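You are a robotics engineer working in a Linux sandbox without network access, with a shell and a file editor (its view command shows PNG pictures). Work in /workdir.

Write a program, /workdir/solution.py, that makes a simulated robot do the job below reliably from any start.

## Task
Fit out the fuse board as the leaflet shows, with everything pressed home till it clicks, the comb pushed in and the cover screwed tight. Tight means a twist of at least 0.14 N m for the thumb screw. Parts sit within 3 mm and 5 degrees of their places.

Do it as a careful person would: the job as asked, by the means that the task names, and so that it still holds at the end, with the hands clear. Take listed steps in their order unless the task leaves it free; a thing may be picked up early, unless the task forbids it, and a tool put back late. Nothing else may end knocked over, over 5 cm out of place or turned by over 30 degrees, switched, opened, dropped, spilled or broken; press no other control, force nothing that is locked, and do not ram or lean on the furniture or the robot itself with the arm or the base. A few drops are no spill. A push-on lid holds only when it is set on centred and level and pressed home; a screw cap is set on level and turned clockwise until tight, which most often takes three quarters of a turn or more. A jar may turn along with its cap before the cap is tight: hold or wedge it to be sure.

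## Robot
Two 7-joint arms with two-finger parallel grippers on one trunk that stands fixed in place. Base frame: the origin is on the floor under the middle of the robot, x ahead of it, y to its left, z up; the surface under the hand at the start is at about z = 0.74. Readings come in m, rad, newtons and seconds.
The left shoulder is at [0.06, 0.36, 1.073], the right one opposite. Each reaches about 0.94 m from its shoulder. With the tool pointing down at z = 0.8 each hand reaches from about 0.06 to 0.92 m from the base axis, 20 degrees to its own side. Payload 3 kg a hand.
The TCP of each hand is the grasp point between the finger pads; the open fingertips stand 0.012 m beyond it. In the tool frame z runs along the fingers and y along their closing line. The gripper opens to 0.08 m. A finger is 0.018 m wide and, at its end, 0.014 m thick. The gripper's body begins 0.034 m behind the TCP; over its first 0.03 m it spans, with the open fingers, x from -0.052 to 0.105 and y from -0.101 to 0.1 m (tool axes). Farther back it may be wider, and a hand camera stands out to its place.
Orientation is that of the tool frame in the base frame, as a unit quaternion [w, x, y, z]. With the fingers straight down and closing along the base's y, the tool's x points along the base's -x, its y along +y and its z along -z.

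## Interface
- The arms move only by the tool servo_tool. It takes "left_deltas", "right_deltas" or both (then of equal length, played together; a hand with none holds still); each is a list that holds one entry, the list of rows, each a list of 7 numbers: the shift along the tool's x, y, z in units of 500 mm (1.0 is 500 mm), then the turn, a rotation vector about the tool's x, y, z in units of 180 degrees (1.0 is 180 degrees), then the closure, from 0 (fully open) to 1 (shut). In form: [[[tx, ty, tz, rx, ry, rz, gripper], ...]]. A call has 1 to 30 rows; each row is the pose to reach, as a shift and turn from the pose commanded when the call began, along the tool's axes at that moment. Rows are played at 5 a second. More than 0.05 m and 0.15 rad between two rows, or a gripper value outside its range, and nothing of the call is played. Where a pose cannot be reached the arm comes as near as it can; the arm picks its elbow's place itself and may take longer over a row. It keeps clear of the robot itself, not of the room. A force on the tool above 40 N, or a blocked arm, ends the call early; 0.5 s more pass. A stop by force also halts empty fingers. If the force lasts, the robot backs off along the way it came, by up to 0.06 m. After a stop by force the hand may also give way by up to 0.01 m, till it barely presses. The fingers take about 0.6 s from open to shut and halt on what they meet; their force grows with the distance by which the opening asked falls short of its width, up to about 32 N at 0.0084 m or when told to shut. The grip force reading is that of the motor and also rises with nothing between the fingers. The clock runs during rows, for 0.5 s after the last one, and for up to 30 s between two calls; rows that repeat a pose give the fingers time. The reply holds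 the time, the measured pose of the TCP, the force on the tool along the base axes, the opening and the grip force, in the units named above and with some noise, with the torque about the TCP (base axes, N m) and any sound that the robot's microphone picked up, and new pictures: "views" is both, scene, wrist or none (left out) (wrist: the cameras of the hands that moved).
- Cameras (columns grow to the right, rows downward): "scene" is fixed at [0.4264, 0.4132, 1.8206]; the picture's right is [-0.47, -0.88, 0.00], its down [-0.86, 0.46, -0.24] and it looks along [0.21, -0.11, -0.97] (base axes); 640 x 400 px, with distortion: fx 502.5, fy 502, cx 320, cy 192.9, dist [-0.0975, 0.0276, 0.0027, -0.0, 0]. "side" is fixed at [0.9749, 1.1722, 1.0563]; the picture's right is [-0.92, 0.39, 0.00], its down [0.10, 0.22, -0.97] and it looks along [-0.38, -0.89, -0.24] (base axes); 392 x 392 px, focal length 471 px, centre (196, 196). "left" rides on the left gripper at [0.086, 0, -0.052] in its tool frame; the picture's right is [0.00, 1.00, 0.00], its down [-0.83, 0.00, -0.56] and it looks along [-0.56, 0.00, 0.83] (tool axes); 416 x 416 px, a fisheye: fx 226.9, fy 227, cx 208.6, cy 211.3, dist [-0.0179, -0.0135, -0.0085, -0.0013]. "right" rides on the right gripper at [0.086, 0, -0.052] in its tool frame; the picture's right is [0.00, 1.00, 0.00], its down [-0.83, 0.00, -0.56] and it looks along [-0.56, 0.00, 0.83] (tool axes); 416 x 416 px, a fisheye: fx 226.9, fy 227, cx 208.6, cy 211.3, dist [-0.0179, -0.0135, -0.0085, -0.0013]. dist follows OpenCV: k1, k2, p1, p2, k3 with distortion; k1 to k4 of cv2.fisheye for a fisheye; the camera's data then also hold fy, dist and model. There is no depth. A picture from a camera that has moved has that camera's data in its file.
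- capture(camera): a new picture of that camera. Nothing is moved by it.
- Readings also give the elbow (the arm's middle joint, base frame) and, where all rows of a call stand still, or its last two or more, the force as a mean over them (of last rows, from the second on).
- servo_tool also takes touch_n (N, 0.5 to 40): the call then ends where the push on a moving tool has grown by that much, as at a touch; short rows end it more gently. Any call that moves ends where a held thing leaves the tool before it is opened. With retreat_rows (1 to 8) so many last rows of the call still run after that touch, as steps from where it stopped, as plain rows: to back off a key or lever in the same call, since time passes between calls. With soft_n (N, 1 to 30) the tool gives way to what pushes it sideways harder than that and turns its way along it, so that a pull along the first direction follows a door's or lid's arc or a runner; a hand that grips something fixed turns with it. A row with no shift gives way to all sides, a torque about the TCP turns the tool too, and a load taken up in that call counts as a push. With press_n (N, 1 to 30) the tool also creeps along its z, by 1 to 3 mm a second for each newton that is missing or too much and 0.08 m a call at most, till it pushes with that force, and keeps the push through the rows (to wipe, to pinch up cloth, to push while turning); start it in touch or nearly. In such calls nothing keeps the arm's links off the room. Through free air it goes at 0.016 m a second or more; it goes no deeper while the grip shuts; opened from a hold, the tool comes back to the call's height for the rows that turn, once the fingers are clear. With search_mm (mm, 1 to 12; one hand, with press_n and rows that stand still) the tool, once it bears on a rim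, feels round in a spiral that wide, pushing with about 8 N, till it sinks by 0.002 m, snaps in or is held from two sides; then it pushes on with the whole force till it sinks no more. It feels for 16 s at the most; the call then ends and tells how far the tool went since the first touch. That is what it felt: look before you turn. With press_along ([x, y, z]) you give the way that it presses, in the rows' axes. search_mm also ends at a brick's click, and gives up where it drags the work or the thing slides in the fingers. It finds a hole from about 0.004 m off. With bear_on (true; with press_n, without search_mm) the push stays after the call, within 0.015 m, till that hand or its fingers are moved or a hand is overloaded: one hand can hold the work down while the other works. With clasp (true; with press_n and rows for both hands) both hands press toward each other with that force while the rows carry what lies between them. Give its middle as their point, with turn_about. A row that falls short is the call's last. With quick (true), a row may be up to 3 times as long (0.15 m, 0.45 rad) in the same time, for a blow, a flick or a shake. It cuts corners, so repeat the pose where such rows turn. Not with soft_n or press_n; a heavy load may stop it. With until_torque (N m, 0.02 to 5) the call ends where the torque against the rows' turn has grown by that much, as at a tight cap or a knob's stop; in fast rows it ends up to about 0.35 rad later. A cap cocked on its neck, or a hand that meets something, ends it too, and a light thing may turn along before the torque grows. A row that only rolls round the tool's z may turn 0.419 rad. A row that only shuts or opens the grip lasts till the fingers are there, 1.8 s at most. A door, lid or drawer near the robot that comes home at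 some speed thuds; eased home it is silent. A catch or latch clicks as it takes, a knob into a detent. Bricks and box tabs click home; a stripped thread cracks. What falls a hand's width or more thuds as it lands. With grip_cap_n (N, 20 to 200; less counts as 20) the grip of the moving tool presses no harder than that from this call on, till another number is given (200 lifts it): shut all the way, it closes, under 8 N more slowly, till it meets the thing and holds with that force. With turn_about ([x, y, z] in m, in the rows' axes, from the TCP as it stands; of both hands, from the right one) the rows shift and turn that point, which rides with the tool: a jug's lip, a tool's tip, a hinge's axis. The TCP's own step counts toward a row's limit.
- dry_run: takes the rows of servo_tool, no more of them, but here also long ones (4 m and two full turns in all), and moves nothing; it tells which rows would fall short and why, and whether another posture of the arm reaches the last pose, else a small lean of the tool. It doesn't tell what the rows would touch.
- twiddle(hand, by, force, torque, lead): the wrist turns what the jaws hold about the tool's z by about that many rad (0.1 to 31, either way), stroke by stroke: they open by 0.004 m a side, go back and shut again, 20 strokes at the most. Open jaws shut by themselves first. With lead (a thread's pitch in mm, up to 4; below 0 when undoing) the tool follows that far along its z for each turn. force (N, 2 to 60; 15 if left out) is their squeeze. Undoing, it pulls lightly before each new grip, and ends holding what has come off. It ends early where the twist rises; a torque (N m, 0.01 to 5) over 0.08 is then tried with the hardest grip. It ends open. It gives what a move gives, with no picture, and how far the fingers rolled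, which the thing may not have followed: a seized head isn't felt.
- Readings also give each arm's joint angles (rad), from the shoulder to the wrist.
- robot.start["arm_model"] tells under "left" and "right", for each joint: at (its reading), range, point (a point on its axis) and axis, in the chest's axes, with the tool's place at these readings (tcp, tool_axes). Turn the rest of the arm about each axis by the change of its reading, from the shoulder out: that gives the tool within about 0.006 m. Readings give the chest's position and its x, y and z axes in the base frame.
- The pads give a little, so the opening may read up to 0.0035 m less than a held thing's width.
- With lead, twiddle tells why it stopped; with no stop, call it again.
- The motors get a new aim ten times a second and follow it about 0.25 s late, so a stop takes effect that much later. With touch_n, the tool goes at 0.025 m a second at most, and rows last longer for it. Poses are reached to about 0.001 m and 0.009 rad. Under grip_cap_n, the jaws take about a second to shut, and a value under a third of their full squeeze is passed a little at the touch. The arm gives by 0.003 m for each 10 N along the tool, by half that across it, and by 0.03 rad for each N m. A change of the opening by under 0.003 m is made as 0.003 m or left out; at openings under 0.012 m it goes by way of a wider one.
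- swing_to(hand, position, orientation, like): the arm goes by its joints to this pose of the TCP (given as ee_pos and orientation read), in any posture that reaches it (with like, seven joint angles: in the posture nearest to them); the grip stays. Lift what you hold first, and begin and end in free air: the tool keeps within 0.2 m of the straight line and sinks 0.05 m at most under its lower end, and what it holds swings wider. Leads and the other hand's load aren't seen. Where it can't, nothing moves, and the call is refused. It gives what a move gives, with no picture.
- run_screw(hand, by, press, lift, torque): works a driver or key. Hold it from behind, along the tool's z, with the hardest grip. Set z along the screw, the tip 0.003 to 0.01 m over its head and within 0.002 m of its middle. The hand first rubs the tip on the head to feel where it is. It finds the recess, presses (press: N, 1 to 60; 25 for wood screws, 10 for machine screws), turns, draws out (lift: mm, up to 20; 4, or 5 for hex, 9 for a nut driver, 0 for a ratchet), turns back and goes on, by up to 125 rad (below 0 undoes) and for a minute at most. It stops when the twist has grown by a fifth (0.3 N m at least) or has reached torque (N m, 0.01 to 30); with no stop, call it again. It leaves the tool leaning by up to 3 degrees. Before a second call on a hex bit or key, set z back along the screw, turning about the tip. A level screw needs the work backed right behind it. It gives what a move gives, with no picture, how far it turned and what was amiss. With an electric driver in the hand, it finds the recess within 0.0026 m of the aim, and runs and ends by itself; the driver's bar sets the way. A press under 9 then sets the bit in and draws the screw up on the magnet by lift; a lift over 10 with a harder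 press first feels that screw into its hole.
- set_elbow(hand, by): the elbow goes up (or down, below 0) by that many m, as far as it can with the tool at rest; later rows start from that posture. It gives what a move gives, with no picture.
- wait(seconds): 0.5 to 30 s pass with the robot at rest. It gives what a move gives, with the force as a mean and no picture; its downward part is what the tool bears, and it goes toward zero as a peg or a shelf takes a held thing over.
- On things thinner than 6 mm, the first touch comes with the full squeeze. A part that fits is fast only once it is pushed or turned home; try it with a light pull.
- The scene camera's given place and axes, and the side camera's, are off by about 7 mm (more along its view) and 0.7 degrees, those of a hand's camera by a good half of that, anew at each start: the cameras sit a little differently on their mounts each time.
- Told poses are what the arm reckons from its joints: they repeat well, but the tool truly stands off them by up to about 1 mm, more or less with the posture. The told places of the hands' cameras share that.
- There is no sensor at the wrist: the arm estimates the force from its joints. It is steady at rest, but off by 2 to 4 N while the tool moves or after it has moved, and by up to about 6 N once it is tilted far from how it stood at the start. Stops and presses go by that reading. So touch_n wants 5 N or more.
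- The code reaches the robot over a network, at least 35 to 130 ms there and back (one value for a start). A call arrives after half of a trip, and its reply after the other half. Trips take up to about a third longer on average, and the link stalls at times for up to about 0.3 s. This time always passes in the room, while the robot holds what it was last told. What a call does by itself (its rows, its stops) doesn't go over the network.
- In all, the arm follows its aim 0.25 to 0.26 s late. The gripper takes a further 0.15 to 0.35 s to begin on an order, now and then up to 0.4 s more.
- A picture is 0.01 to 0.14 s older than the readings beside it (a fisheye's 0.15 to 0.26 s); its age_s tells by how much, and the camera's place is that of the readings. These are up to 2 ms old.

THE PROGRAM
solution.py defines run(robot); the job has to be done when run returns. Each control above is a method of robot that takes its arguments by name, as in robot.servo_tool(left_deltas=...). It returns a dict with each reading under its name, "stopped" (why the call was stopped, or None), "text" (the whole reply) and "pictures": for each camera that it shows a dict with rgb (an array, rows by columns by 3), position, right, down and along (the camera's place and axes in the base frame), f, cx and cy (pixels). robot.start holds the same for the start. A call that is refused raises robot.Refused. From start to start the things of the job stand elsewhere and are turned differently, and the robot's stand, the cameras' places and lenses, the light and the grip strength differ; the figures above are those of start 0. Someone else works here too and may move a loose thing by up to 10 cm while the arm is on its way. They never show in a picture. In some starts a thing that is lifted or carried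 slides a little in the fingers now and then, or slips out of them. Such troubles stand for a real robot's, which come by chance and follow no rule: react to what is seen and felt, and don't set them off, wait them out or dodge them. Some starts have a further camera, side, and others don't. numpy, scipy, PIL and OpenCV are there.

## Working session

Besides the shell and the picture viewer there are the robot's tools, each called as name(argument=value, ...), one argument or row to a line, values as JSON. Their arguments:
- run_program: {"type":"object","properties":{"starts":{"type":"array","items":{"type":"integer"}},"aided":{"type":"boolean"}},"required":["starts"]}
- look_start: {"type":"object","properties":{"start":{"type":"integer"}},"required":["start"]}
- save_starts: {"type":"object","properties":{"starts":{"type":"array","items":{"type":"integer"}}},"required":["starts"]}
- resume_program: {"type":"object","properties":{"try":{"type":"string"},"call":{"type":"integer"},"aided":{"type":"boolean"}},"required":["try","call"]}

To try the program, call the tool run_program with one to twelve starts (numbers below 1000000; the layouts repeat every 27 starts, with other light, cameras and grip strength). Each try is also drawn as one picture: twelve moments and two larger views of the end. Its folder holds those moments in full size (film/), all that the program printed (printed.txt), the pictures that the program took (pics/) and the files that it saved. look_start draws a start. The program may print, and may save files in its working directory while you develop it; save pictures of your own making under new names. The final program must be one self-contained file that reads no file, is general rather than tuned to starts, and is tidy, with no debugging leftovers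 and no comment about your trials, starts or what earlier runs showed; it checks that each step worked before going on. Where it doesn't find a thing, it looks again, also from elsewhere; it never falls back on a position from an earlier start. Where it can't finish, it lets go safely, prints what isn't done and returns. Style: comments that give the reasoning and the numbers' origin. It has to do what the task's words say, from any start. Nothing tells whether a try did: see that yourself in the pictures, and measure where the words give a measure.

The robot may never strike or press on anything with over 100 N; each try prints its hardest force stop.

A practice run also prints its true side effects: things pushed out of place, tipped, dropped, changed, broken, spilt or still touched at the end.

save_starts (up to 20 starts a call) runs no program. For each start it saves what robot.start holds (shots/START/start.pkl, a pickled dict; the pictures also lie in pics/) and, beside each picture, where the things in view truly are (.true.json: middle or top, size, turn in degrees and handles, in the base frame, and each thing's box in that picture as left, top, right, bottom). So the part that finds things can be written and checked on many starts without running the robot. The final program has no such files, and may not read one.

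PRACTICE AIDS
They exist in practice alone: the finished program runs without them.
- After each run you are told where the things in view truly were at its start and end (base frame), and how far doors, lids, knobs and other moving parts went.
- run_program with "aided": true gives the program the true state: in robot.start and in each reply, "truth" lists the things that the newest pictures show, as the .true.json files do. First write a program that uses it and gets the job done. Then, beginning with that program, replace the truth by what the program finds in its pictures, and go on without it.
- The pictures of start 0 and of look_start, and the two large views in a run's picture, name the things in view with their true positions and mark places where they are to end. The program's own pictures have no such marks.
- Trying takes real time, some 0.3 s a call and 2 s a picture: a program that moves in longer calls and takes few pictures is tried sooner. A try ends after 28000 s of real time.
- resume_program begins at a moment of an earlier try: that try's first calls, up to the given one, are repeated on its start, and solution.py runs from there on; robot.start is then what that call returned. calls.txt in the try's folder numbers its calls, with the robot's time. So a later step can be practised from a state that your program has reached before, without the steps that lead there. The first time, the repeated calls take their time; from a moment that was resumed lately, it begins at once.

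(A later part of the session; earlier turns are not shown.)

```bash
cd /workdir && cat src/00* src/10* src/20* src/30* 2>/dev/null
```

```text
import collections
import contextlib
import functools
import itertools
import re

import cv2
import numpy as np
from scipy import ndimage
from scipy.spatial.transform import Rotation

MM = 1e-3
DEG = np.pi / 180
UP = np.array([0.0, 0.0, 1.0])
BENCH = 0.74  # height of the bench top, from the task


# --------------------------------------------------------------------------------------
# Poses: 4 x 4 matrices, in metres.
# --------------------------------------------------------------------------------------

def pose(position=(0, 0, 0), turn=(0, 0, 0)):
    """A pose from a position and a rotation vector or matrix."""
    T = np.eye(4)
    T[:3, :3] = turn if np.ndim(turn) == 2 else Rotation.from_rotvec(turn).as_matrix()
    T[:3, 3] = position
    return T


def shift(x=0.0, y=0.0, z=0.0):
    return pose((x, y, z))


def spin(x=0.0, y=0.0, z=0.0):
    return pose(turn=(x, y, z))


def inverse(T):
    return pose(-T[:3, :3].T @ T[:3, 3], T[:3, :3].T)


def apply(T, points):
    return np.asarray(points) @ T[:3, :3].T + T[:3, 3]


def turn_of(T):
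    return Rotation.from_matrix(T[:3, :3]).as_rotvec()


def heading(T):
    return np.arctan2(T[1, 0], T[0, 0])


def wrap(angle):
    return (angle + np.pi) % (2 * np.pi) - np.pi


def apart(A, B):
    """Distance and angle between two poses."""
    D = inverse(A) @ B
    return np.linalg.norm(D[:3, 3]), np.linalg.norm(turn_of(D))


def unit(v):
    return v / (np.linalg.norm(v, axis=-1, keepdims=True) + 1e-12)


# --------------------------------------------------------------------------------------
# Shapes: unions of painted convex solids, given in millimetres.
# --------------------------------------------------------------------------------------

# Median RGB of each material in the hand camera's pictures, once the bench's wood is scaled
# to its value here, and the spread of its warmth, greenness and brightness (see `tint`).
PAINTS = {
    "wood": ((120, 103, 80), (0.07, 0.025, 0.35)),
    "white": ((180, 181, 174), (0.05, 0.020, 0.33)),
    "case": ((103, 105, 106), (0.04, 0.020, 0.33)),
    "steel": ((89, 91, 90), (0.04, 0.020, 0.25)),
    "grey": ((71, 73, 75), (0.05, 0.020, 0.20)),
    "black": ((33, 33, 32), (0.09, 0.030, 0.28)),
    "blue": ((38, 67, 128), (0.35, 0.070, 0.30)),
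    "green": ((44, 99, 59), (0.18, 0.180, 0.30)),
    "red": ((137, 40, 41), (0.25, 0.140, 0.28)),
    "yellow": ((171, 128, 26), (0.45, 0.180, 0.28)),
    "orange": ((182, 85, 28), (0.30, 0.100, 0.30)),
    "copper": ((96, 55, 31), (0.20, 0.050, 0.35)),
    "brass": ((94, 81, 56), (0.28, 0.090, 0.33)),
    "block": ((118, 86, 58), (0.08, 0.030, 0.30)),
}
PAINT = {name: i for i, name in enumerate(PAINTS)}
RGB, SPREAD = (np.array(column, np.float32) for column in zip(*PAINTS.values()))
LOG_RGB = np.log(RGB + 10)
NOTHING = -1


def prism(outline, axis, low, high, paint, sharp=True):
    """A convex counter-clockwise outline drawn out along an axis (0, 1 or 2).

    The outline is in the two axes that follow that axis. Without `sharp`, the outline stands
    for a round one, whose lengthwise edges only count where they form the silhouette.
    """
    a = np.asarray(outline, float) * MM
    b = np.roll(a, -1, 0)
    order = np.argsort([(axis + 1) % 3, (axis + 2) % 3, axis])

    def lift(flat, level):
        return np.c_[flat, np.full(len(flat), level)][:, order]

    side = unit(np.c_[b[:, 1] - a[:, 1], a[:, 0] - b[:, 0]])
    normals = np.r_[lift(side, 0), [-np.eye(3)[axis], np.eye(3)[axis]]]
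    offsets = np.r_[(side * a).sum(1), -low * MM, high * MM]
    starts = np.r_[lift(a, low * MM), lift(a, high * MM), lift(a, low * MM)]
    ends = np.r_[lift(b, low * MM), lift(b, high * MM), lift(a, high * MM)]
    if not sharp:
        starts, ends = starts[:-len(a)], ends[:-len(a)]
    return normals, offsets, starts, ends, PAINT[paint]


def block(xs, ys, zs, paint):
    (x0, x1), (y0, y1) = sorted(xs), sorted(ys)
    return prism([(x0, y0), (x1, y0), (x1, y1), (x0, y1)], 2, zs[0], zs[1], paint)


def disc(x, y, radius, zs, paint, sides=12):
    turns = (np.arange(sides) + 0.5) * 2 * np.pi / sides
    outline = (x, y) + radius / np.cos(np.pi / sides) * np.c_[np.cos(turns), np.sin(turns)]
    return prism(outline, 2, zs[0], zs[1], paint, sharp=False)


def shifted(solid, step):
    normals, offsets, starts, ends, paint = solid
    return normals, offsets + normals @ step, starts + step, ends + step, paint


def span(middle, width):
    return middle - width / 2, middle + width / 2


def inlay(level):
    """Heights of a thin solid that only repaints the face at this level."""
    return level - 0.5, level + 0.01


class Shape:
    """Convex solids with points along the edges of their union. Later solids repaint.

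    `mark` is the paint that tells the shape from others of the same form.
    """

    def __init__(self, solids, step=3.0, mark=None):
        self.solids, self.mark = solids, PAINT.get(mark)
        self.paints = np.array([s[4] for s in solids])
        # Solids with equally many faces are worked on together.
        sizes = np.array([len(s[1]) for s in solids])
        self.groups = [(members, *(np.array([solids[i][k] for i in members], np.float32) for k in (0, 1)))
                       for members in (np.flatnonzero(sizes == size) for size in np.unique(sizes))]
        starts = np.concatenate([s[2] for s in solids])
        ends = np.concatenate([s[3] for s in solids])
        self.corners = starts
        self.low, self.high = starts.min(0), starts.max(0)
        self.middle = (self.low + self.high) / 2
        self.radius = np.linalg.norm(self.high - self.middle)

        lengths = np.linalg.norm(ends - starts, axis=1)
        counts = np.where(lengths < 0.8 * MM, 0, np.maximum(1, lengths // (step * MM))).astype(int)
        edge = np.repeat(np.arange(len(counts)), counts)
        share = np.concatenate([(np.arange(n) + 0.5) / n for n in counts if n])
        points = starts[edge] + (ends - starts)[edge] * share[:, None]
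        along = unit(ends - starts)[edge]
        # A true edge has air beside it, and either a crease or a change of paint.
        u = unit(np.cross(along, (0.31, 0.57, 0.76)))
        v = np.cross(along, u)
        ring = np.array([self.paint_at(points + 0.15 * MM * (np.cos(t) * u + np.sin(t) * v))
                         for t in np.arange(12) * np.pi / 6])
        air = (ring == NOTHING).sum(0)
        mixed = ring.max(0) != np.where(ring == NOTHING, 99, ring).min(0)
        keep = np.flatnonzero((air > 0) & ((abs(air - 6) > 1) | mixed))
        self.points, self.along = points[keep], along[keep]

    def skin(self):
        """Points all over the outside, their paints, and the sides from which they show."""
        found = []
        step = np.clip(self.radius / 25, 1 * MM, 4 * MM)
        for axis, side in itertools.product(range(3), (-1, 1)):
            ranges = [np.arange(a + step / 2, b, step) for a, b in zip(self.low, self.high)]
            ranges[axis] = self.middle[axis:axis + 1]
            facing = side * np.eye(3)[axis]
            eye = self.middle + 5 * facing
            rays = unit(np.stack(np.meshgrid(*ranges), -1).reshape(-1, 3) - eye)
            depth, paint = self.cast(eye, rays)
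            hit = paint != NOTHING
            found.append((eye + rays[hit] * depth[hit, None], paint[hit], np.tile(facing, (hit.sum(), 1))))
        order = np.random.default_rng(0).permutation(sum(len(f[0]) for f in found))
        return [np.concatenate(column)[order] for column in zip(*found)]

    def distances(self, points):
        """A lower bound of each point's distance from each solid; below zero inside it."""
        points = np.ascontiguousarray(points.T, np.float32)
        result = np.empty((len(self.solids), points.shape[1]), np.float32)
        for members, normals, offsets in self.groups:
            result[members] = (normals @ points - offsets[..., None]).max(1)
        return result

    def paint_at(self, points):
        """The paint at each point (in the shape's frame), NOTHING in the air."""
        inside = self.distances(points)[::-1] <= 0
        return np.where(inside.any(0), self.paints[::-1][inside.argmax(0)], NOTHING)

    def cast(self, origin, rays):
        """Depth and paint of the first solid that each ray meets (in the shape's frame)."""
        rays = np.ascontiguousarray(rays.T, np.float32)
        nearness, paints = np.zeros(rays.shape[1], np.float32), np.full(rays.shape[1], NOTHING)
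        for normals, offsets, _, _, paint in self.solids:
            # In terms of 1 / depth, a ray is inside a solid from the last face that looks at
            # the origin to the first one that does not.
            room = offsets - normals @ origin + 1e-9
            slopes = np.float32(normals / room[:, None]) @ rays
            enter, leave = slopes[room < 0].min(0, initial=1e4), slopes[room > 0].max(0, initial=0)
            wins = np.flatnonzero(enter > np.maximum(leave, nearness))
            nearness[wins], paints[wins] = enter[wins], paint
        return np.where(nearness > 0, 1 / (nearness + 1e-9), np.inf), paints


def cast(things, origin, rays):
    """Depth, paint and index of the nearest of several (shape, pose) along each ray."""
    depth = np.full(len(rays), np.inf)
    paint = np.full(len(rays), NOTHING)
    owner = np.full(len(rays), -1)
    for i, (shape, T) in enumerate(things):
        to_middle = apply(T, shape.middle) - origin
        tangent = to_middle @ to_middle - shape.radius ** 2
        near = np.flatnonzero(rays @ to_middle > (np.sqrt(tangent) if tangent > 0 else -np.inf))
        if len(near):
            d, p = shape.cast(apply(inverse(T), origin), rays[near] @ T[:3, :3])
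            wins = d < depth[near]
            near = near[wins]
            depth[near], paint[near], owner[near] = d[wins], p[wins], i
    return depth, paint, owner


class Relief:
    """The heights of several (shape, pose) over the bench, each grown sideways by a gap.

    The hand comes down and goes up along the vertical, so this map tells where it has room.
    """

    STEP = 0.5 * MM
    LOW, SIZE = np.array([-0.2, -0.7]), 4000  # two metres square, well past the arm's reach

    def __init__(self, things, gap):
        self.heights = np.zeros((self.SIZE, self.SIZE), np.float32)
        slabs = [slab for shape, T in things for solid in shape.solids for slab in self.slabs(solid, T)]
        for top, points in sorted(slabs, key=lambda slab: slab[0]):
            outline = cv2.convexHull(np.rint((points[:, :2] - self.LOW) / self.STEP).astype(np.int32))
            cv2.fillConvexPoly(self.heights, outline, top - BENCH)
            cv2.polylines(self.heights, [outline], True, top - BENCH, round(2 * gap / self.STEP))

    @staticmethod
    def slabs(solid, T):
        """(height, corners) of a solid: in one piece if its top is level, else in steps of 2 mm."""
        a, b = apply(T, solid[2]), apply(T, solid[3])
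        if (solid[0] @ T[2, :3]).max() > 0.999:
            yield a[:, 2].max(), a
            return
        for level in np.arange(a[:, 2].min(), a[:, 2].max(), 2 * MM):
            share = np.clip((level - a[:, 2:]) / (b[:, 2:] - a[:, 2:] + 1e-12), 0, 1)
            points = np.r_[a, a + share * (b - a)]
            yield min(level + 2 * MM, a[:, 2].max()), points[points[:, 2] > level - 1e-6]

    def cells(self, offsets):
        return np.rint(offsets[:, :2] / self.STEP).astype(np.int32) @ (1, self.SIZE)

    def at(self, places):
        return self.heights.take(self.cells(places[:, :2] - self.LOW), mode="clip")

    def headroom(self, shape, axes, places):
        """For a shape with these axes at each of the places: how far it is above the relief."""
        points, _, facing = shape.skin
        points = np.r_[points[facing @ axes[2] < -0.1], shape.points, shape.corners] @ axes.T
        below = self.heights.take(self.cells(places[:, :2] - self.LOW)[:, None] + self.cells(points), mode="clip")
        return (np.float32(points[:, 2]) - below).min(1) + places[:, 2] - BENCH


# --------------------------------------------------------------------------------------
# The kit. Sizes are in millimetres and come from fitting these solids to close pictures.
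# Each part's origin is the middle of its foot. The box has x along its rail, y to its back.
# --------------------------------------------------------------------------------------

PITCH = 17.8  # of the ways on the rail
CORNERS = [(-118, 83), (118, -83), (118, 83), (-118, -83)]  # screw posts, crosswise
RACK_HOLES = (-63, -21, 21, 63)
SIDES = (-1, 1)


def way(number):
    return (number - 6.5) * PITCH


def box_shape():
    solids = [block((-130, 130), (-95, 95), (0, 4), "case"),
              block((-130, 130), (-95, -92), (0, 33.5), "case"),
              block((-130, 130), (92, 95), (0, 8.5), "case"),
              block((-22.3, 22.3), (92, 95), (0, 33.5), "case"),
              block((-107.4, 107.4), (-17.7, 17.7), (1, 11.3), "steel")]
    for side, colour in zip(SIDES, ("blue", "green")):
        solids += [block((side * 130, side * 127), (-95, 95), (0, 33.5), "case"),
                   block((side * 77.7, side * 130), (92, 95), (0, 33.5), "case"),
                   block((side * 107.4, side * 112), (-15, 15), (0.1, 23.2), "case")]
        for end in SIDES:
            x = side * 52
            solids += [block(span(x, 92.8), (66 + end * 10.1, 66 + end * 6), (1, 7), colour),
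                       block((x + end * 46.4, x + end * 42.5), span(66, 20.2), (1, 7), colour)]
    for x, y in CORNERS:
        solids += [block(span(x, 16.4), span(y, 16.4), (0.1, 54), "case"),
                   disc(x, y, 7.1, (1, 62), "case"), disc(x, y, 3.2, inlay(62), "brass", 8)]
    solids += [block(span(way(k), 9.8), span(0, 4.7), inlay(11.3), "black") for k in range(1, 13)]
    solids += [block(span(x, 4.2), (-78, -43.3), (1, 25.4), "case") for x in (-35.7, 53.4)]
    return Shape(solids, 4)


def breaker_shape(colour, ways):
    width = ways * PITCH - 0.35
    toggle = [(-14.6, 67.4), (0.8, 67.4), (-9.9, 75.3), (-16.7, 75.3)]
    solids = [block(span(0, width), (-41, 41), (5.5, 49.3), "white"),
              block(span(0, width), (-22.4, 22.4), (49.3, 67.4), "white"),
              prism(toggle, 0, *span(0, width - 4.5), colour),
              block(span(0, width - 2.3), (14.3, 20.2), inlay(67.4), colour)]
    for end in SIDES:
        solids.append(block(span(0, width), (end * 17.9, end * 41), (0, 5.5), "white"))
        for x in (np.arange(ways) - (ways - 1) / 2) * PITCH:
            solids += [disc(x, end * 32, 2.7, inlay(49.3), "grey", 8),
                       block(span(x, 9), (end * 40.5, end * 41.01), (24.6, 31.2), "grey")]
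    return Shape(solids, 2.5, colour)


def bar_shape(colour):
    return Shape([block(span(0, 85), span(0, 12), (0, 15), colour),
                  block(span(0, 80.3), span(0, 8.2), (1, 22.5), "brass")], 2, colour)


def plate_shape():
    return Shape([block(span(0, 55), span(0, 5), (0, 25.5), "black")]
                 + [block(span(0, 64), (s * 1.85, s * 5.5), (0, 25.5), "black") for s in SIDES], 2)


def comb_shape():
    return Shape([block(span(0, 123.5), (-10.1, -2.4), (0, 16), "orange")]
                 + [block(span(k * PITCH, 3.6), (-9, 9.5), (6.7, 9.3), "copper") for k in range(-3, 4)], 2)


def plug_shape():
    return Shape([block(span(0, 17.1), span(0, 44.5), (0, 17), "white"),
                  block(span(0, 17.1), span(0, 51.6), (5, 7), "white")], 1.5)


def cover_shape():
    solids = []
    for s in SIDES:
        solids += [block((-130, 130), (s * 22.6, s * 95), (28, 31), "white"),
                   block((s * 107.2, s * 130), (-95, 95), (28, 31), "white"),
                   block((s * 127, s * 130), (-95, 95), (0, 31), "white"),
                   block((-130, 130), (s * 92, s * 95), (0, 31), "white"),
                   block((s * 113, s * 124.7), (-21, 21), (31, 47), "white")]
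    solids += [disc(x, y, 2.6, inlay(31), "black", 8) for x, y in CORNERS]
    return Shape(solids + [block(span(0, 213.6), (35.3, 52.5), inlay(31), "black")], 4)


def screw_shape():
    return Shape([disc(0, 0, 2, (0, 21), "steel", 8), disc(0, 0, 9.8, (20, 31.2), "black", 16)], 1.5)


def rack_shape(screws=()):
    """The block that the screws stand in. It is nearly the bench's colour: their knobs show it."""
    knobs = [disc(x, 0, 9.8, (25.2, 36.4), "black") for x in screws]
    return Shape([block(span(0, 164), span(0, 44), (0, 20.6), "block")] + knobs, mark="black" if knobs else None)


def leaflet_shape():
    """A board of 424 x 300 mm that leans back by 28 degrees, with the room for its prop."""
    back, top = 300 * np.sin(28 * DEG), 300 * np.cos(28 * DEG)
    return Shape([prism([(0, 0), (4, 0), (back + 4, top), (back, top + 2)], 0, -212, 212, "white")], 8)


@functools.lru_cache(maxsize=None)
def hand_shape(opening, with_camera=True):
    """The gripper in its tool frame: the task's figures, and the other camera's view of it."""
    solids = [block((-32, 32), (-102, 102), (-126, -34), "white"),
              block((-53, -30), (-18, 18), (-86, -40), "black"),
              block((30, 106), (-18, 18), (-96, -44), "black") if with_camera else
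              block((30, 70), (-18, 18), (-96, -60), "black"),
              disc(0, 0, 48, (-260, -100), "white")]
    half = opening / 2
    for side in SIDES:
        finger = [(half, -36), (half + 26.5, -36), (half + 26.5, -20), (half + 14.5, 12), (half, 12)]
        outline = [(side * y, z) for y, z in finger][::side]
        solids.append(prism(outline, 0, -9.2, 9.2, "black"))
    return Shape(solids, 3)
```

```bash
cd /workdir && cat src/40* src/50*
```

```text
# --------------------------------------------------------------------------------------
# The hand camera.
# --------------------------------------------------------------------------------------

def tint(rgb):
    """Warmth, greenness and brightness, as logarithms: shading changes only the last."""
    red, green, blue = np.moveaxis(np.log(rgb + 10), -1, 0)
    return np.stack([red - blue, green - (red + blue) / 2, (red + green + blue) / 3], -1)


class Camera:
    """The fisheye lens, and what is learnt about the camera's seat and its colour cast."""

    def __init__(self, picture):
        self.focal = np.array([picture["f"], picture["fy"]])
        self.centre = np.array([picture["cx"], picture["cy"]])
        self.size = picture["rgb"].shape[0]
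        # The lens law as a table; it is only trusted out to 62 degrees from the axis.
        self.angles = np.linspace(0, 62 * DEG, 400)
        self.radii = self.angles * (1 + sum(k * self.angles ** (2 * i + 2)
                                            for i, k in enumerate(picture["dist"])))
        self.error = np.eye(4)
        self.gain = np.ones(3, np.float32)
        # Searching is done on a coarse grid of every second pixel.
        self.coarse = self.size // 2
        self.grid = np.dstack(np.meshgrid(*[np.arange(self.coarse) * 2.0] * 2)).reshape(-1, 2)
        self.grid_rays = self.rays(self.grid)

    def pixels(self, points):
        """Pixels of points in the camera's frame; far outside the picture for unseen ones."""
        sideways = np.hypot(points[..., 0], points[..., 1]) + 1e-12
        radius = np.interp(np.arctan2(sideways, points[..., 2]), self.angles, self.radii, right=9)
        return self.centre + self.focal * points[..., :2] * (radius / sideways)[..., None]

    def rays(self, pixels):
        flat = (pixels - self.centre) / self.focal
        radius = np.hypot(flat[..., :1], flat[..., 1:]) + 1e-12
        angle = np.interp(radius, self.radii, self.angles)
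        return np.concatenate([flat / radius * np.sin(angle), np.cos(angle)], -1)


class View:
    """One picture of the hand camera. `body` is what moves with it, as (shape, pose)."""

    def __init__(self, camera, picture, body):
        self.camera, self.body = camera, body
        self.mask = self.mask_pose = None
        self.rgb = np.asarray(picture["rgb"], np.float32)
        u, _, v = np.linalg.svd(np.transpose([picture["right"], picture["down"], picture["along"]]))
        self.told = pose(picture["position"], u @ v)

    @property
    def pose(self):
        return self.told @ self.camera.error

    def smooth(self):
        """The picture at the coarse grid's pixels, with less grain."""
        return cv2.GaussianBlur(self.rgb, (0, 0), 0.7)[::2, ::2].reshape(-1, 3)

    def match(self):
        """For each paint and coarse pixel: 1 if no paint fits it better, down to 0."""
        colour = tint(self.smooth * self.camera.gain)
        # A pixel that is washed out has lost its colour: it is white, whatever the gain.
        colour[self.smooth.min(1) > 235] = tint(RGB[PAINT["white"]])
        misfit = np.square((colour - tint(RGB)[:, None]) / SPREAD[:, None]).sum(2)
        cost = 3 * np.log1p(misfit / 6) + 0.3 * np.log(SPREAD / SPREAD[0]).sum(1)[:, None]
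        # A colour that is far from every paint, like the floor's, fits none.
        return np.exp(np.minimum(cost.min(0), 2.2) - cost)

    def edginess(self):
        """For each coarse pixel: 1 on a clear edge, 0 on an even surface."""
        level = cv2.GaussianBlur(np.log(self.rgb + 10), (0, 0), 0.8)
        slope = np.hypot(cv2.Sobel(level, -1, 1, 0), cv2.Sobel(level, -1, 0, 1)).mean(2) / 8
        return cv2.dilate(np.clip((slope - 0.015) / 0.04, 0, 1), np.ones((3, 3)))[::2, ::2].ravel()

    def sight(self):
        """How far each pixel sees before it meets the hand; 0 outside the lens's circle."""
        camera = self.camera
        if not np.array_equal(self.mask_pose, self.pose):
            body = [(shape, inverse(self.pose) @ T) for shape, T in self.body]
            depth = cast(body, np.zeros(3), camera.grid_rays)[0]
            depth[np.linalg.norm(camera.grid - camera.centre, axis=1) > 0.535 * camera.size] = 0
            depth = depth.reshape(camera.coarse, -1).astype(np.float32).repeat(2, 0).repeat(2, 1)
            self.mask, self.mask_pose = np.pad(cv2.erode(depth, np.ones((5, 5)))[3:-3, 3:-3], 3), self.pose
        return self.mask

    def find(self, points):
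        """Pixels and distances of points in the camera's frame, and which ones are in sight."""
        pixels = self.camera.pixels(points)
        whole = np.clip(pixels + 0.5, 0, self.camera.size - 1).astype(int)
        distance = np.linalg.norm(points, axis=-1)
        return pixels, distance, self.sight()[whole[..., 1], whole[..., 0]] > distance


def sample(image, pixels):
    flat = pixels.reshape(len(pixels), -1, 2).astype(np.float32)
    return cv2.remap(image, flat, None, cv2.INTER_LINEAR).reshape(*pixels.shape[:-1], -1)


# --------------------------------------------------------------------------------------
# Fitting a shape's edges to pictures.
# --------------------------------------------------------------------------------------

class Edges:
    """The edge points of a shape that one picture should show, with their expected contrast."""

    def __init__(self, view, shape, T, others):
        self.view = view
        to_camera = inverse(view.pose)
        points = apply(to_camera @ T, shape.points)
        pixels, distance, seen = view.find(points)
        step = shape.along @ (to_camera @ T)[:3, :3].T * distance[:, None] * 1e-3
        along = view.camera.pixels(points + step) - pixels
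        # Edges that point at the camera have no usable direction in the picture.
        keep = np.flatnonzero(seen & (np.linalg.norm(along, axis=1) > 0.3e-3 * view.camera.focal[0]))
        along = unit(along[keep])
        across = along[:, ::-1] * (1, -1)
        rays = view.camera.rays(pixels[keep] + across * np.array([0, -0.7, 0.7])[:, None, None])
        things = [(s, to_camera @ X) for s, X in [(shape, T), *others]]
        depth, paint, _ = (a.reshape(3, -1) for a in cast(things, np.zeros(3), rays.reshape(-1, 3)))
        shown = depth[0] > distance[keep] - 0.5 * MM
        paint = np.where(paint == NOTHING, PAINT["wood"], paint)[:, shown]
        self.points = shape.points[keep[shown]]
        self.along, self.across = along[shown], across[shown]
        # Shading changes brightness by a third or so, hence only more than that is expected.
        contrast = LOG_RGB[paint[2]] - LOG_RGB[paint[1]]
        contrast -= np.clip(contrast.mean(1, keepdims=True), -0.3, 0.3)
        self.signed = np.linalg.norm(contrast, axis=1) > 0.12
        self.contrast = unit(contrast)

    def measure(self, T, reach):
        """Per point: the offset in pixels to the picture's edge, that edge's weight, and how
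        the offset changes with a shift of the point in the base frame."""
        view = self.view
        camera_pose = view.pose
        points = apply(inverse(camera_pose) @ T, self.points)
        pixels = view.camera.pixels(points)
        steps = np.arange(-reach - 1, reach + 1.01, 0.5)
        strip = (pixels[:, None, None] + steps[:, None, None] * self.across[:, None, None]
                 + np.array([-1.2, 0, 1.2])[:, None] * self.along[:, None, None])
        profile = sample(view.rgb, strip).mean(2)
        slope = (profile[:, 2:] - profile[:, :-2]) / (0.85 * profile.mean(1, keepdims=True) + 25)
        response = np.where(self.signed[:, None], np.einsum("nsc,nc->ns", slope, self.contrast),
                            0.6 * np.linalg.norm(slope, axis=2))
        before, middle, after = response[:, :-2], response[:, 1:-1], response[:, 2:]
        peaks = np.where((middle >= before) & (middle > after), middle, 0)
        steps = steps[2:-2]
        best = np.arange(len(peaks)), (peaks * np.exp(-(steps / reach) ** 2)).argmax(1)
        bend = 2 * middle[best] - before[best] - after[best] + 1e-9
        offset = steps[best[1]] + 0.25 * np.clip((after[best] - before[best]) / bend, -1, 1)
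        weight = np.clip((peaks[best] - 0.02) / 0.1, 0, 1)
        moved = view.camera.pixels(points[:, None] + 1e-5 * camera_pose[:3, :3]) - pixels[:, None]
        return offset, weight, np.einsum("nkc,nc->nk", moved, self.across) / 1e-5


def twist_rows(points, gradient, frame):
    """Change of each offset with a small shift and turn of the points in the given frame."""
    gradient = gradient @ frame[:3, :3]
    return np.c_[gradient, np.cross(apply(inverse(frame), points), gradient)]


def robust(offset, weight, reach):
    """Weights for least squares: edges are good to about 0.8 px, and stray ones fade out."""
    return weight / (1 + (offset / (0.3 * reach)) ** 2) / 0.8 ** 2


# How far a pose may move in a fit (x, y, z in m, then turns in rad).
LYING = (0.02, 0.02, 1e-5, 1e-5, 1e-5, 0.3)
LOOSE = (0.02, 0.02, 0.02, 0.3, 0.3, 0.3)


def fit(shape, T, views, others=(), slack=LYING, frame=None, reaches=(4, 3, 2, 1.5, 1.5)):
    """The pose near T that lays the shape's edges on those of the pictures.

    `slack` holds in `frame`: the base's axes at the shape's middle, unless one is given.
    """
    frame = pose(apply(T, shape.middle)) if frame is None else frame
    prior = np.diag(1 / np.square(slack))
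    start, change = T, np.zeros(6)
    for round_, reach in enumerate(reaches):
        if round_ % 2 == 0:
            edges = [e for e in (Edges(v, shape, T, others) for v in views) if len(e.points)]
        normal, pull = prior.copy(), -prior @ change
        for e in edges:
            offset, weight, gradient = e.measure(T, reach)
            rows = twist_rows(apply(T, e.points), gradient, frame)
            weight = robust(offset, weight, reach)
            normal += rows.T @ (rows * weight[:, None])
            pull += rows.T @ (weight * offset)
        change += np.linalg.solve(normal, pull)
        T = frame @ pose(change[:3], change[3:]) @ inverse(frame) @ start
    return T


def calibrate(camera, shape, T, views, others=()):
    """Finds the camera's true seat together with the pose of a level thing seen from all sides."""
    # The task gives the seat's error as about 4 mm and 0.4 degrees.
    prior = np.diag(1 / np.square([0.02, 0.02, 1e-5, 1e-5, 1e-5, 0.1] + [0.004] * 3 + [0.007] * 3))
    for reach in (8, 8, 6, 4, 3, 2, 2, 1.5, 1.5):
        frame = pose(T[:3, 3])
        normal = prior.copy()
        pull = -prior @ np.r_[np.zeros(6), camera.error[:3, 3], turn_of(camera.error)]
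        for view in views:
            e = Edges(view, shape, T, others)
            if len(e.points):
                offset, weight, gradient = e.measure(T, reach)
                points = apply(T, e.points)
                rows = np.c_[twist_rows(points, gradient, frame), -twist_rows(points, gradient, view.pose)]
                weight = robust(offset, weight, reach)
                normal += rows.T @ (rows * weight[:, None])
                pull += rows.T @ (weight * offset)
        change = np.linalg.solve(normal, pull)
        T = frame @ pose(change[:3], change[3:6]) @ inverse(frame) @ T
        camera.error = camera.error @ pose(change[6:9], change[9:])
    return T


# --------------------------------------------------------------------------------------
# Finding things. A pose is good when it explains pixels that the known things do not.
# --------------------------------------------------------------------------------------

EDGE = len(PAINTS)  # an edge in the picture is treated like one more paint
FACES = [spin(), spin(x=np.pi), spin(x=np.pi / 2), spin(x=-np.pi / 2), spin(y=np.pi / 2), spin(y=-np.pi / 2)]


def slants(count=90):
    """Turns that bring evenly spread sides of a thing to the top (a Fibonacci spiral)."""
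    return [spin(y=np.arccos(1 - 2 * (k + 0.5) / count)) @ spin(z=2.39996 * k) for k in range(count)]


def balance(camera, views):
    """Sets the camera's gains so that the bench's wood, the commonest warm colour, looks usual."""
    rgb = np.concatenate([v.smooth[v.sight()[::2, ::2].ravel() > 1][::3] for v in views])
    colour = tint(rgb)
    warm = (colour[:, 0] > 0.2) & (colour[:, 2] > 4.3)
    for _ in range(4):
        warm = (abs(colour - np.median(colour[warm], 0)) < (0.08, 0.04, 0.5)).all(1)
    # From high up the hand shades the bench less, and the wood looks a tenth brighter.
    camera.gain = 1.1 * RGB[PAINT["wood"]] / np.median(rgb[warm], 0)


class Layer:
    """One view on the coarse grid, with what the known things should look like in it."""

    def __init__(self, view):
        self.view, self.pose = view, view.pose
        self.eye = self.pose[:3, 3]
        self.rays = view.camera.grid_rays @ self.pose[:3, :3].T
        self.match = view.match()
        self.edges = view.edginess()
        self.sight = view.sight()[::2, ::2].ravel()
        self.depth = (self.eye[2] - BENCH + 4 * MM) / np.maximum(-self.rays[:, 2], 1e-3)
        self.explained = self.match[PAINT["wood"]].copy()

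    def explain(self, shape, T):
        depth, paint, _ = cast([(shape, T)], self.eye, self.rays)
        near = np.flatnonzero(depth < self.depth)
        self.depth[near], self.explained[near] = depth[near], self.match[paint[near], near]
        # The thing's own edges are no sign of another thing.
        index, distance = self.lookup(apply(T, shape.points))
        known = np.zeros((self.view.camera.coarse,) * 2, np.uint8)
        known.flat[index[distance < self.depth[index] + 6 * MM]] = 1
        self.edges = self.edges * (1 - 0.8 * cv2.dilate(known, np.ones((3, 3))).ravel())

    def lookup(self, points):
        """The coarse pixel of each point, and its distance: endless where it is out of sight."""
        camera = self.view.camera
        local = apply(inverse(self.pose).astype(np.float32), points)
        pixels = np.clip(camera.pixels(local) / 2 + 0.5, 0, camera.coarse - 1).astype(np.int32)
        index = pixels[..., 1] * camera.coarse + pixels[..., 0]
        distance = np.sqrt(np.einsum("...k,...k", local, local))
        return index, np.where(distance < self.sight[index], distance, np.inf)

    def news(self, paint):
        """How much better this paint explains each pixel than the known things do."""
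        return self.edges if paint == EDGE else self.match[paint] - 0.7 * self.explained


class Bench:
    """A map of the bench top around the box: where the pictures show wood at its height."""

    STEP, SIZE = 10 * MM, 120

    def __init__(self, search, box):
        size = self.SIZE, self.SIZE
        self.low = box[:2, 3] - self.STEP * self.SIZE / 2
        cells = np.indices(size).reshape(2, -1).T * self.STEP + self.low
        self.points = np.c_[cells, np.full(len(cells), BENCH)]
        wood, seen = np.zeros((2, len(cells)))
        for layer in search.layers:
            index, distance = layer.lookup(self.points)
            shows = distance < np.minimum(layer.depth[index], 0.8)
            wood += shows * layer.match[PAINT["wood"], index]
            seen += shows
        share = wood / (seen + 0.3)
        # Things hide parts of the top, so its outline is the rectangle with the most wood in it.
        votes = (share - 0.3) * (seen > 0)
        _, self.frame, self.halves = max((self.rectangle(votes, shift(*box[:3, 3]) @ spin(z=yaw))
                                          for yaw in np.arange(90) * DEG), key=lambda r: r[0])
        # What the known things hide is bare once they are gone. Closing takes out splashes of paint.
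        bare = ndimage.binary_closing(((share > 0.55) | (seen == 0)).reshape(size), iterations=2)
        self.room = np.minimum(ndimage.distance_transform_edt(bare).ravel() * self.STEP, self.margin(self.points))

    def rectangle(self, votes, frame):
        """Moves one side after the other to where the rectangle holds the most votes."""
        places = apply(inverse(frame), self.points)[:, :2]
        limits = np.array([[0.15, 0.15], [0.15, 0.15]])
        for _, axis, end in itertools.product(range(3), (0, 1), (0, 1)):
            limits[end, axis] = 1
            within = ((-places < limits[0]) & (places < limits[1])).all(1)
            outward = places[within, axis] * (2 * end - 1)
            order = outward.argsort()
            sums = votes[within][order].cumsum()
            limits[end, axis] = outward[order][sums.argmax()]
        return sums.max(), frame @ shift(*(limits[1] - limits[0]) / 2), limits.mean(0)

    def margin(self, points):
        """How far inside the bench's edge each point is."""
        offsets = (points[..., :2] - self.frame[:2, 3]) @ self.frame[:2, :2]
        return (self.halves - abs(offsets)).min(-1)


class Search:
    """Looks for things in a set of pictures, given the (shape, pose) of those already known."""

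    def __init__(self, views, known=()):
        self.layers = [Layer(view) for view in views]
        self.known = []
        for shape, T in known:
            self.explain(shape, T)

    def explain(self, shape, T):
        self.known.append((shape, T))
        for layer in self.layers:
            layer.explain(shape, T)

    def nearest(self, shape, T, count=5):
        """The layers that show most of this shape from closest by."""
        points = apply(T, shape.skin[0][:30])
        nearness = np.array([np.mean(1 / layer.lookup(points)[1]) for layer in self.layers])
        return [self.layers[i] for i in np.argsort(-nearness)[:count] if nearness[i] > 0.7]

    def shows(self, shape, T):
        """Whether at least two of the pictures have a good part of this shape in plain view."""
        points = apply(T, shape.skin[0][:100])
        lookups = [(layer, *layer.lookup(points)) for layer in self.layers]
        return sum(np.mean(distance < np.minimum(layer.depth[index], 0.45)) > 0.6
                   for layer, index, distance in lookups) > 1

    def set_region(self, middle, reach, height, step):
        """Lays a grid of voxels over a square of the bench, and notes where each one shows."""
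        self.low, self.step = np.array([*(middle[:2] - reach), BENCH]), step
        self.counts = np.ceil(np.array([2 * reach, 2 * reach, height]) / step).astype(int)
        voxels = np.indices(self.counts[::-1], np.float32).reshape(3, -1)[::-1].T * step + self.low
        self.shown = []
        for layer in self.layers:
            index, distance = layer.lookup(voxels.astype(np.float32))
            seen = np.flatnonzero(distance < 0.65).astype(np.int32)
            self.shown.append((seen, index[seen].astype(np.uint16), distance[seen].astype(np.float32)))

    def volumes(self, paints):
        """Per paint, the news at each voxel: the mean over the views, near ones counting more."""
        sums = np.zeros((len(paints), self.counts.prod()), np.float32)
        total = np.full(self.counts.prod(), 0.5, np.float32)
        for layer, (seen, index, distance) in zip(self.layers, self.shown):
            weight = (distance < layer.depth[index] + self.step) / distance
            total[seen] += weight
            for row, paint in zip(sums, paints):
                row[seen] += weight * layer.news(paint)[index]
        return dict(zip(paints, (sums / total).reshape(-1, *self.counts[::-1])))

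    def template(self, shape, slant):
        """(paint, weight of each point, points about the shape's middle) for a slanted shape."""
        points, paints, facing = shape.skin
        shows = facing @ slant[2, :3] > -0.5
        shares = np.bincount(paints[shows]) / shows.sum()
        weights = np.sqrt(shares) * (shares > 0.01)
        groups = [(p, weights[p] / weights.sum(), points[shows & (paints == p)][:int(15 + 50 * shares[p])])
                  for p in np.flatnonzero(weights)]
        # Without air around it, a shape would fit anywhere inside a larger thing of its colour.
        around = shape.points + 2.5 * self.step * unit((shape.points - shape.middle))
        around = around[shape.distances(around).min(0) > self.step]
        groups += [(shares.argmax(), -0.6, around[::len(around) // 50 + 1]),
                   (EDGE, 0.4, shape.points[::len(shape.points) // 50 + 1])]
        return [(p, w / len(points), (points - shape.middle) @ slant[:3, :3].T) for p, w, points in groups]

    def guesses(self, shape, slants, levels, allowed, count, crowd):
        """The best few poses by the voxels' news, for all turns about the vertical."""
        step, found = self.step, []
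        templates = [self.template(shape, slant) for slant in slants]
        volumes = self.volumes(sorted({group[0] for template in templates for group in template}))
        pad = int(np.linalg.norm(shape.high - shape.middle) / step) + 3
        padded = {p: np.pad(v, ((0, 2 * pad + levels), (pad, pad), (pad, pad))) for p, v in volumes.items()}
        nx, ny, _ = self.counts
        xs, ys = np.meshgrid(*(self.low[k] + step * np.arange(self.counts[k]) for k in (0, 1)))
        forbidden = np.where(allowed(np.dstack([xs, ys])), 0, -9).astype(np.float32)
        turns = 18 if len(slants) > 10 else int(np.clip(4 * shape.radius / step, 24, 72))
        for slant, template in zip(slants, templates):
            height = -((shape.corners - shape.middle) @ slant[2, :3]).min()
            for yaw in np.arange(turns) * 2 * np.pi / turns:
                turn = spin(z=yaw)
                score = np.tile(forbidden, (levels, 1, 1))
                for paint, weight, points in template:
                    cells = np.rint((apply(turn, points) + height * UP) / step).astype(int) + (pad, pad, 0)
                    score += weight * sum(padded[paint][z:z + levels, y:y + ny, x:x + nx]
                                          for x, y, z in np.maximum(cells, 0).tolist())
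                for _ in range(4):
                    z, y, x = np.unravel_index(score.argmax(), score.shape)
                    middle = self.low + step * np.array([x, y, z]) + height * UP
                    found.append((score[z, y, x], shift(*middle) @ turn @ slant @ shift(*-shape.middle)))
                    score[:, max(y - pad // 2, 0):y + pad // 2 + 1, max(x - pad // 2, 0):x + pad // 2 + 1] = -9
        # No single place may take up all the guesses.
        chosen, middles = [], np.zeros((0, 3))
        for _, T in sorted(found, key=lambda f: -f[0]):
            middle = apply(T, shape.middle)
            if len(chosen) < count and (np.linalg.norm(middles - middle, axis=1) < shape.radius).sum() < count / crowd:
                chosen.append(T)
                middles = np.r_[middles, [middle]]
        return chosen

    def colour_gain(self, shape, T):
        """How much of its outline the shape explains anew, and whether its mark fits (0 to 1).

        Small coloured patches tell the parts apart, so they count for more than their area.
        """
        gains, areas = np.zeros((2, len(PAINTS)))
        marks, surroundings = [np.full(4, 0.4)], [np.zeros(4)]
        main = np.bincount(shape.skin[1]).argmax()
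        for layer in self.nearest(shape, T):
            depth, paint, _ = cast([(shape, T)], layer.eye, layer.rays)
            covered = np.flatnonzero(depth < layer.sight)
            shown = covered[depth[covered] < layer.depth[covered] + 2 * MM]
            match = layer.match[paint[shown], shown]
            weight = depth[shown]
            areas += np.bincount(paint[covered], depth[covered], len(PAINTS))
            gains += np.bincount(paint[shown], weight * (match - 0.7 * layer.explained[shown]), len(PAINTS))
            marks.append(match[paint[shown] == shape.mark])
            outline = (depth < layer.sight).reshape(layer.view.camera.coarse, -1).astype(np.uint8)
            ring = (cv2.dilate(outline, np.ones((7, 7))) > cv2.dilate(outline, np.ones((3, 3)))).ravel()
            ring = np.flatnonzero(ring & (layer.sight > 1))
            surroundings.append(np.maximum(layer.match[main, ring] - layer.explained[ring], 0))
        weights = np.sqrt(areas) + 1e-9
        gain = (gains / weights).sum() / weights.sum() - 0.7 * np.concatenate(surroundings).mean()
        return gain, min(1, np.concatenate(marks).mean() / 0.4)

    def edge_support(self, shape, T):
        """The share of the shape's visible edges that the pictures show within a pixel."""
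        supported, count = 0, 5
        for layer in self.nearest(shape, T):
            edges = Edges(layer.view, shape, T, self.known)
            if len(edges.points):
                offset, weight, _ = edges.measure(T, 2)
                supported += (weight * np.exp(-offset ** 2)).sum()
                count += len(weight)
        return supported / count

    def refine(self, shape, T, slack, reaches=(6, 4, 3, 2, 1.5)):
        views = [layer.view for layer in self.nearest(shape, T)]
        return fit(shape, T, views, self.known, slack, reaches=reaches)

    def polish(self, shape, T, axes, frame=None):
        """Shifts and turns the shape in ever smaller steps for as long as its colours fit better.

        The axes (0 to 2 shift, 3 to 5 turn) are those of `frame`, as in `fit`.
        """
        best = np.prod(self.colour_gain(shape, T))
        for size in shape.radius * np.array([0.16, 0.08, 0.04, 0.02]):
            for axis, sign in itertools.product(axes * 2, (-1, 1)):
                change = np.eye(6)[axis] * sign * size
                for _ in range(4):
                    pivot = shift(*apply(T, shape.middle)) if frame is None else frame
                    moved = pivot @ pose(change[:3], change[3:] / shape.radius) @ inverse(pivot) @ T
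                    gain = np.prod(self.colour_gain(shape, moved))
                    if gain <= best:
                        break
                    best, T = gain, moved
        return T

    def merit(self, shape, T):
        gain, marked = self.colour_gain(shape, T)
        return (gain + self.edge_support(shape, T)) * marked

    def relocate(self, shape, T):
        """The merit and the pose of a shape that is expected within a few millimetres of T."""
        near = self.refine(shape, T, LYING)
        if self.edge_support(shape, near) < 0.5:
            far = self.refine(shape, T, LYING, (16, 12, 9, 6, 4, 3, 2, 1.5))
            near = max(near, far, key=lambda X: self.edge_support(shape, X))
        return self.merit(shape, near), near

    def find(self, shape, slants, allowed, levels=1):
        """The merit and the pose of the best place for this shape.

        With one level it lies on the bench; with more, it may be anywhere up to that many voxels above.
        """
        guesses = self.guesses(shape, slants, levels, allowed, 40 * min(levels, 3), 4 if levels == 1 else 2)
        guesses.sort(key=lambda T: -np.prod(self.colour_gain(shape, T)))
        slack, axes = (LYING, [0, 1, 5]) if levels == 1 else (LOOSE, [0, 1, 2, 3, 4, 5])
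        fitted = [self.refine(shape, T, slack) for T in guesses[:4 * min(levels, 3)]]
        found = [(self.merit(shape, T), T) for T in fitted]
        if max(f[0] for f in found) < 1:
            fitted = [self.refine(shape, self.polish(shape, T, axes), slack) for T in guesses[:2]]
            found += [(self.merit(shape, T), T) for T in fitted]
        return max(found, key=lambda f: f[0])
```

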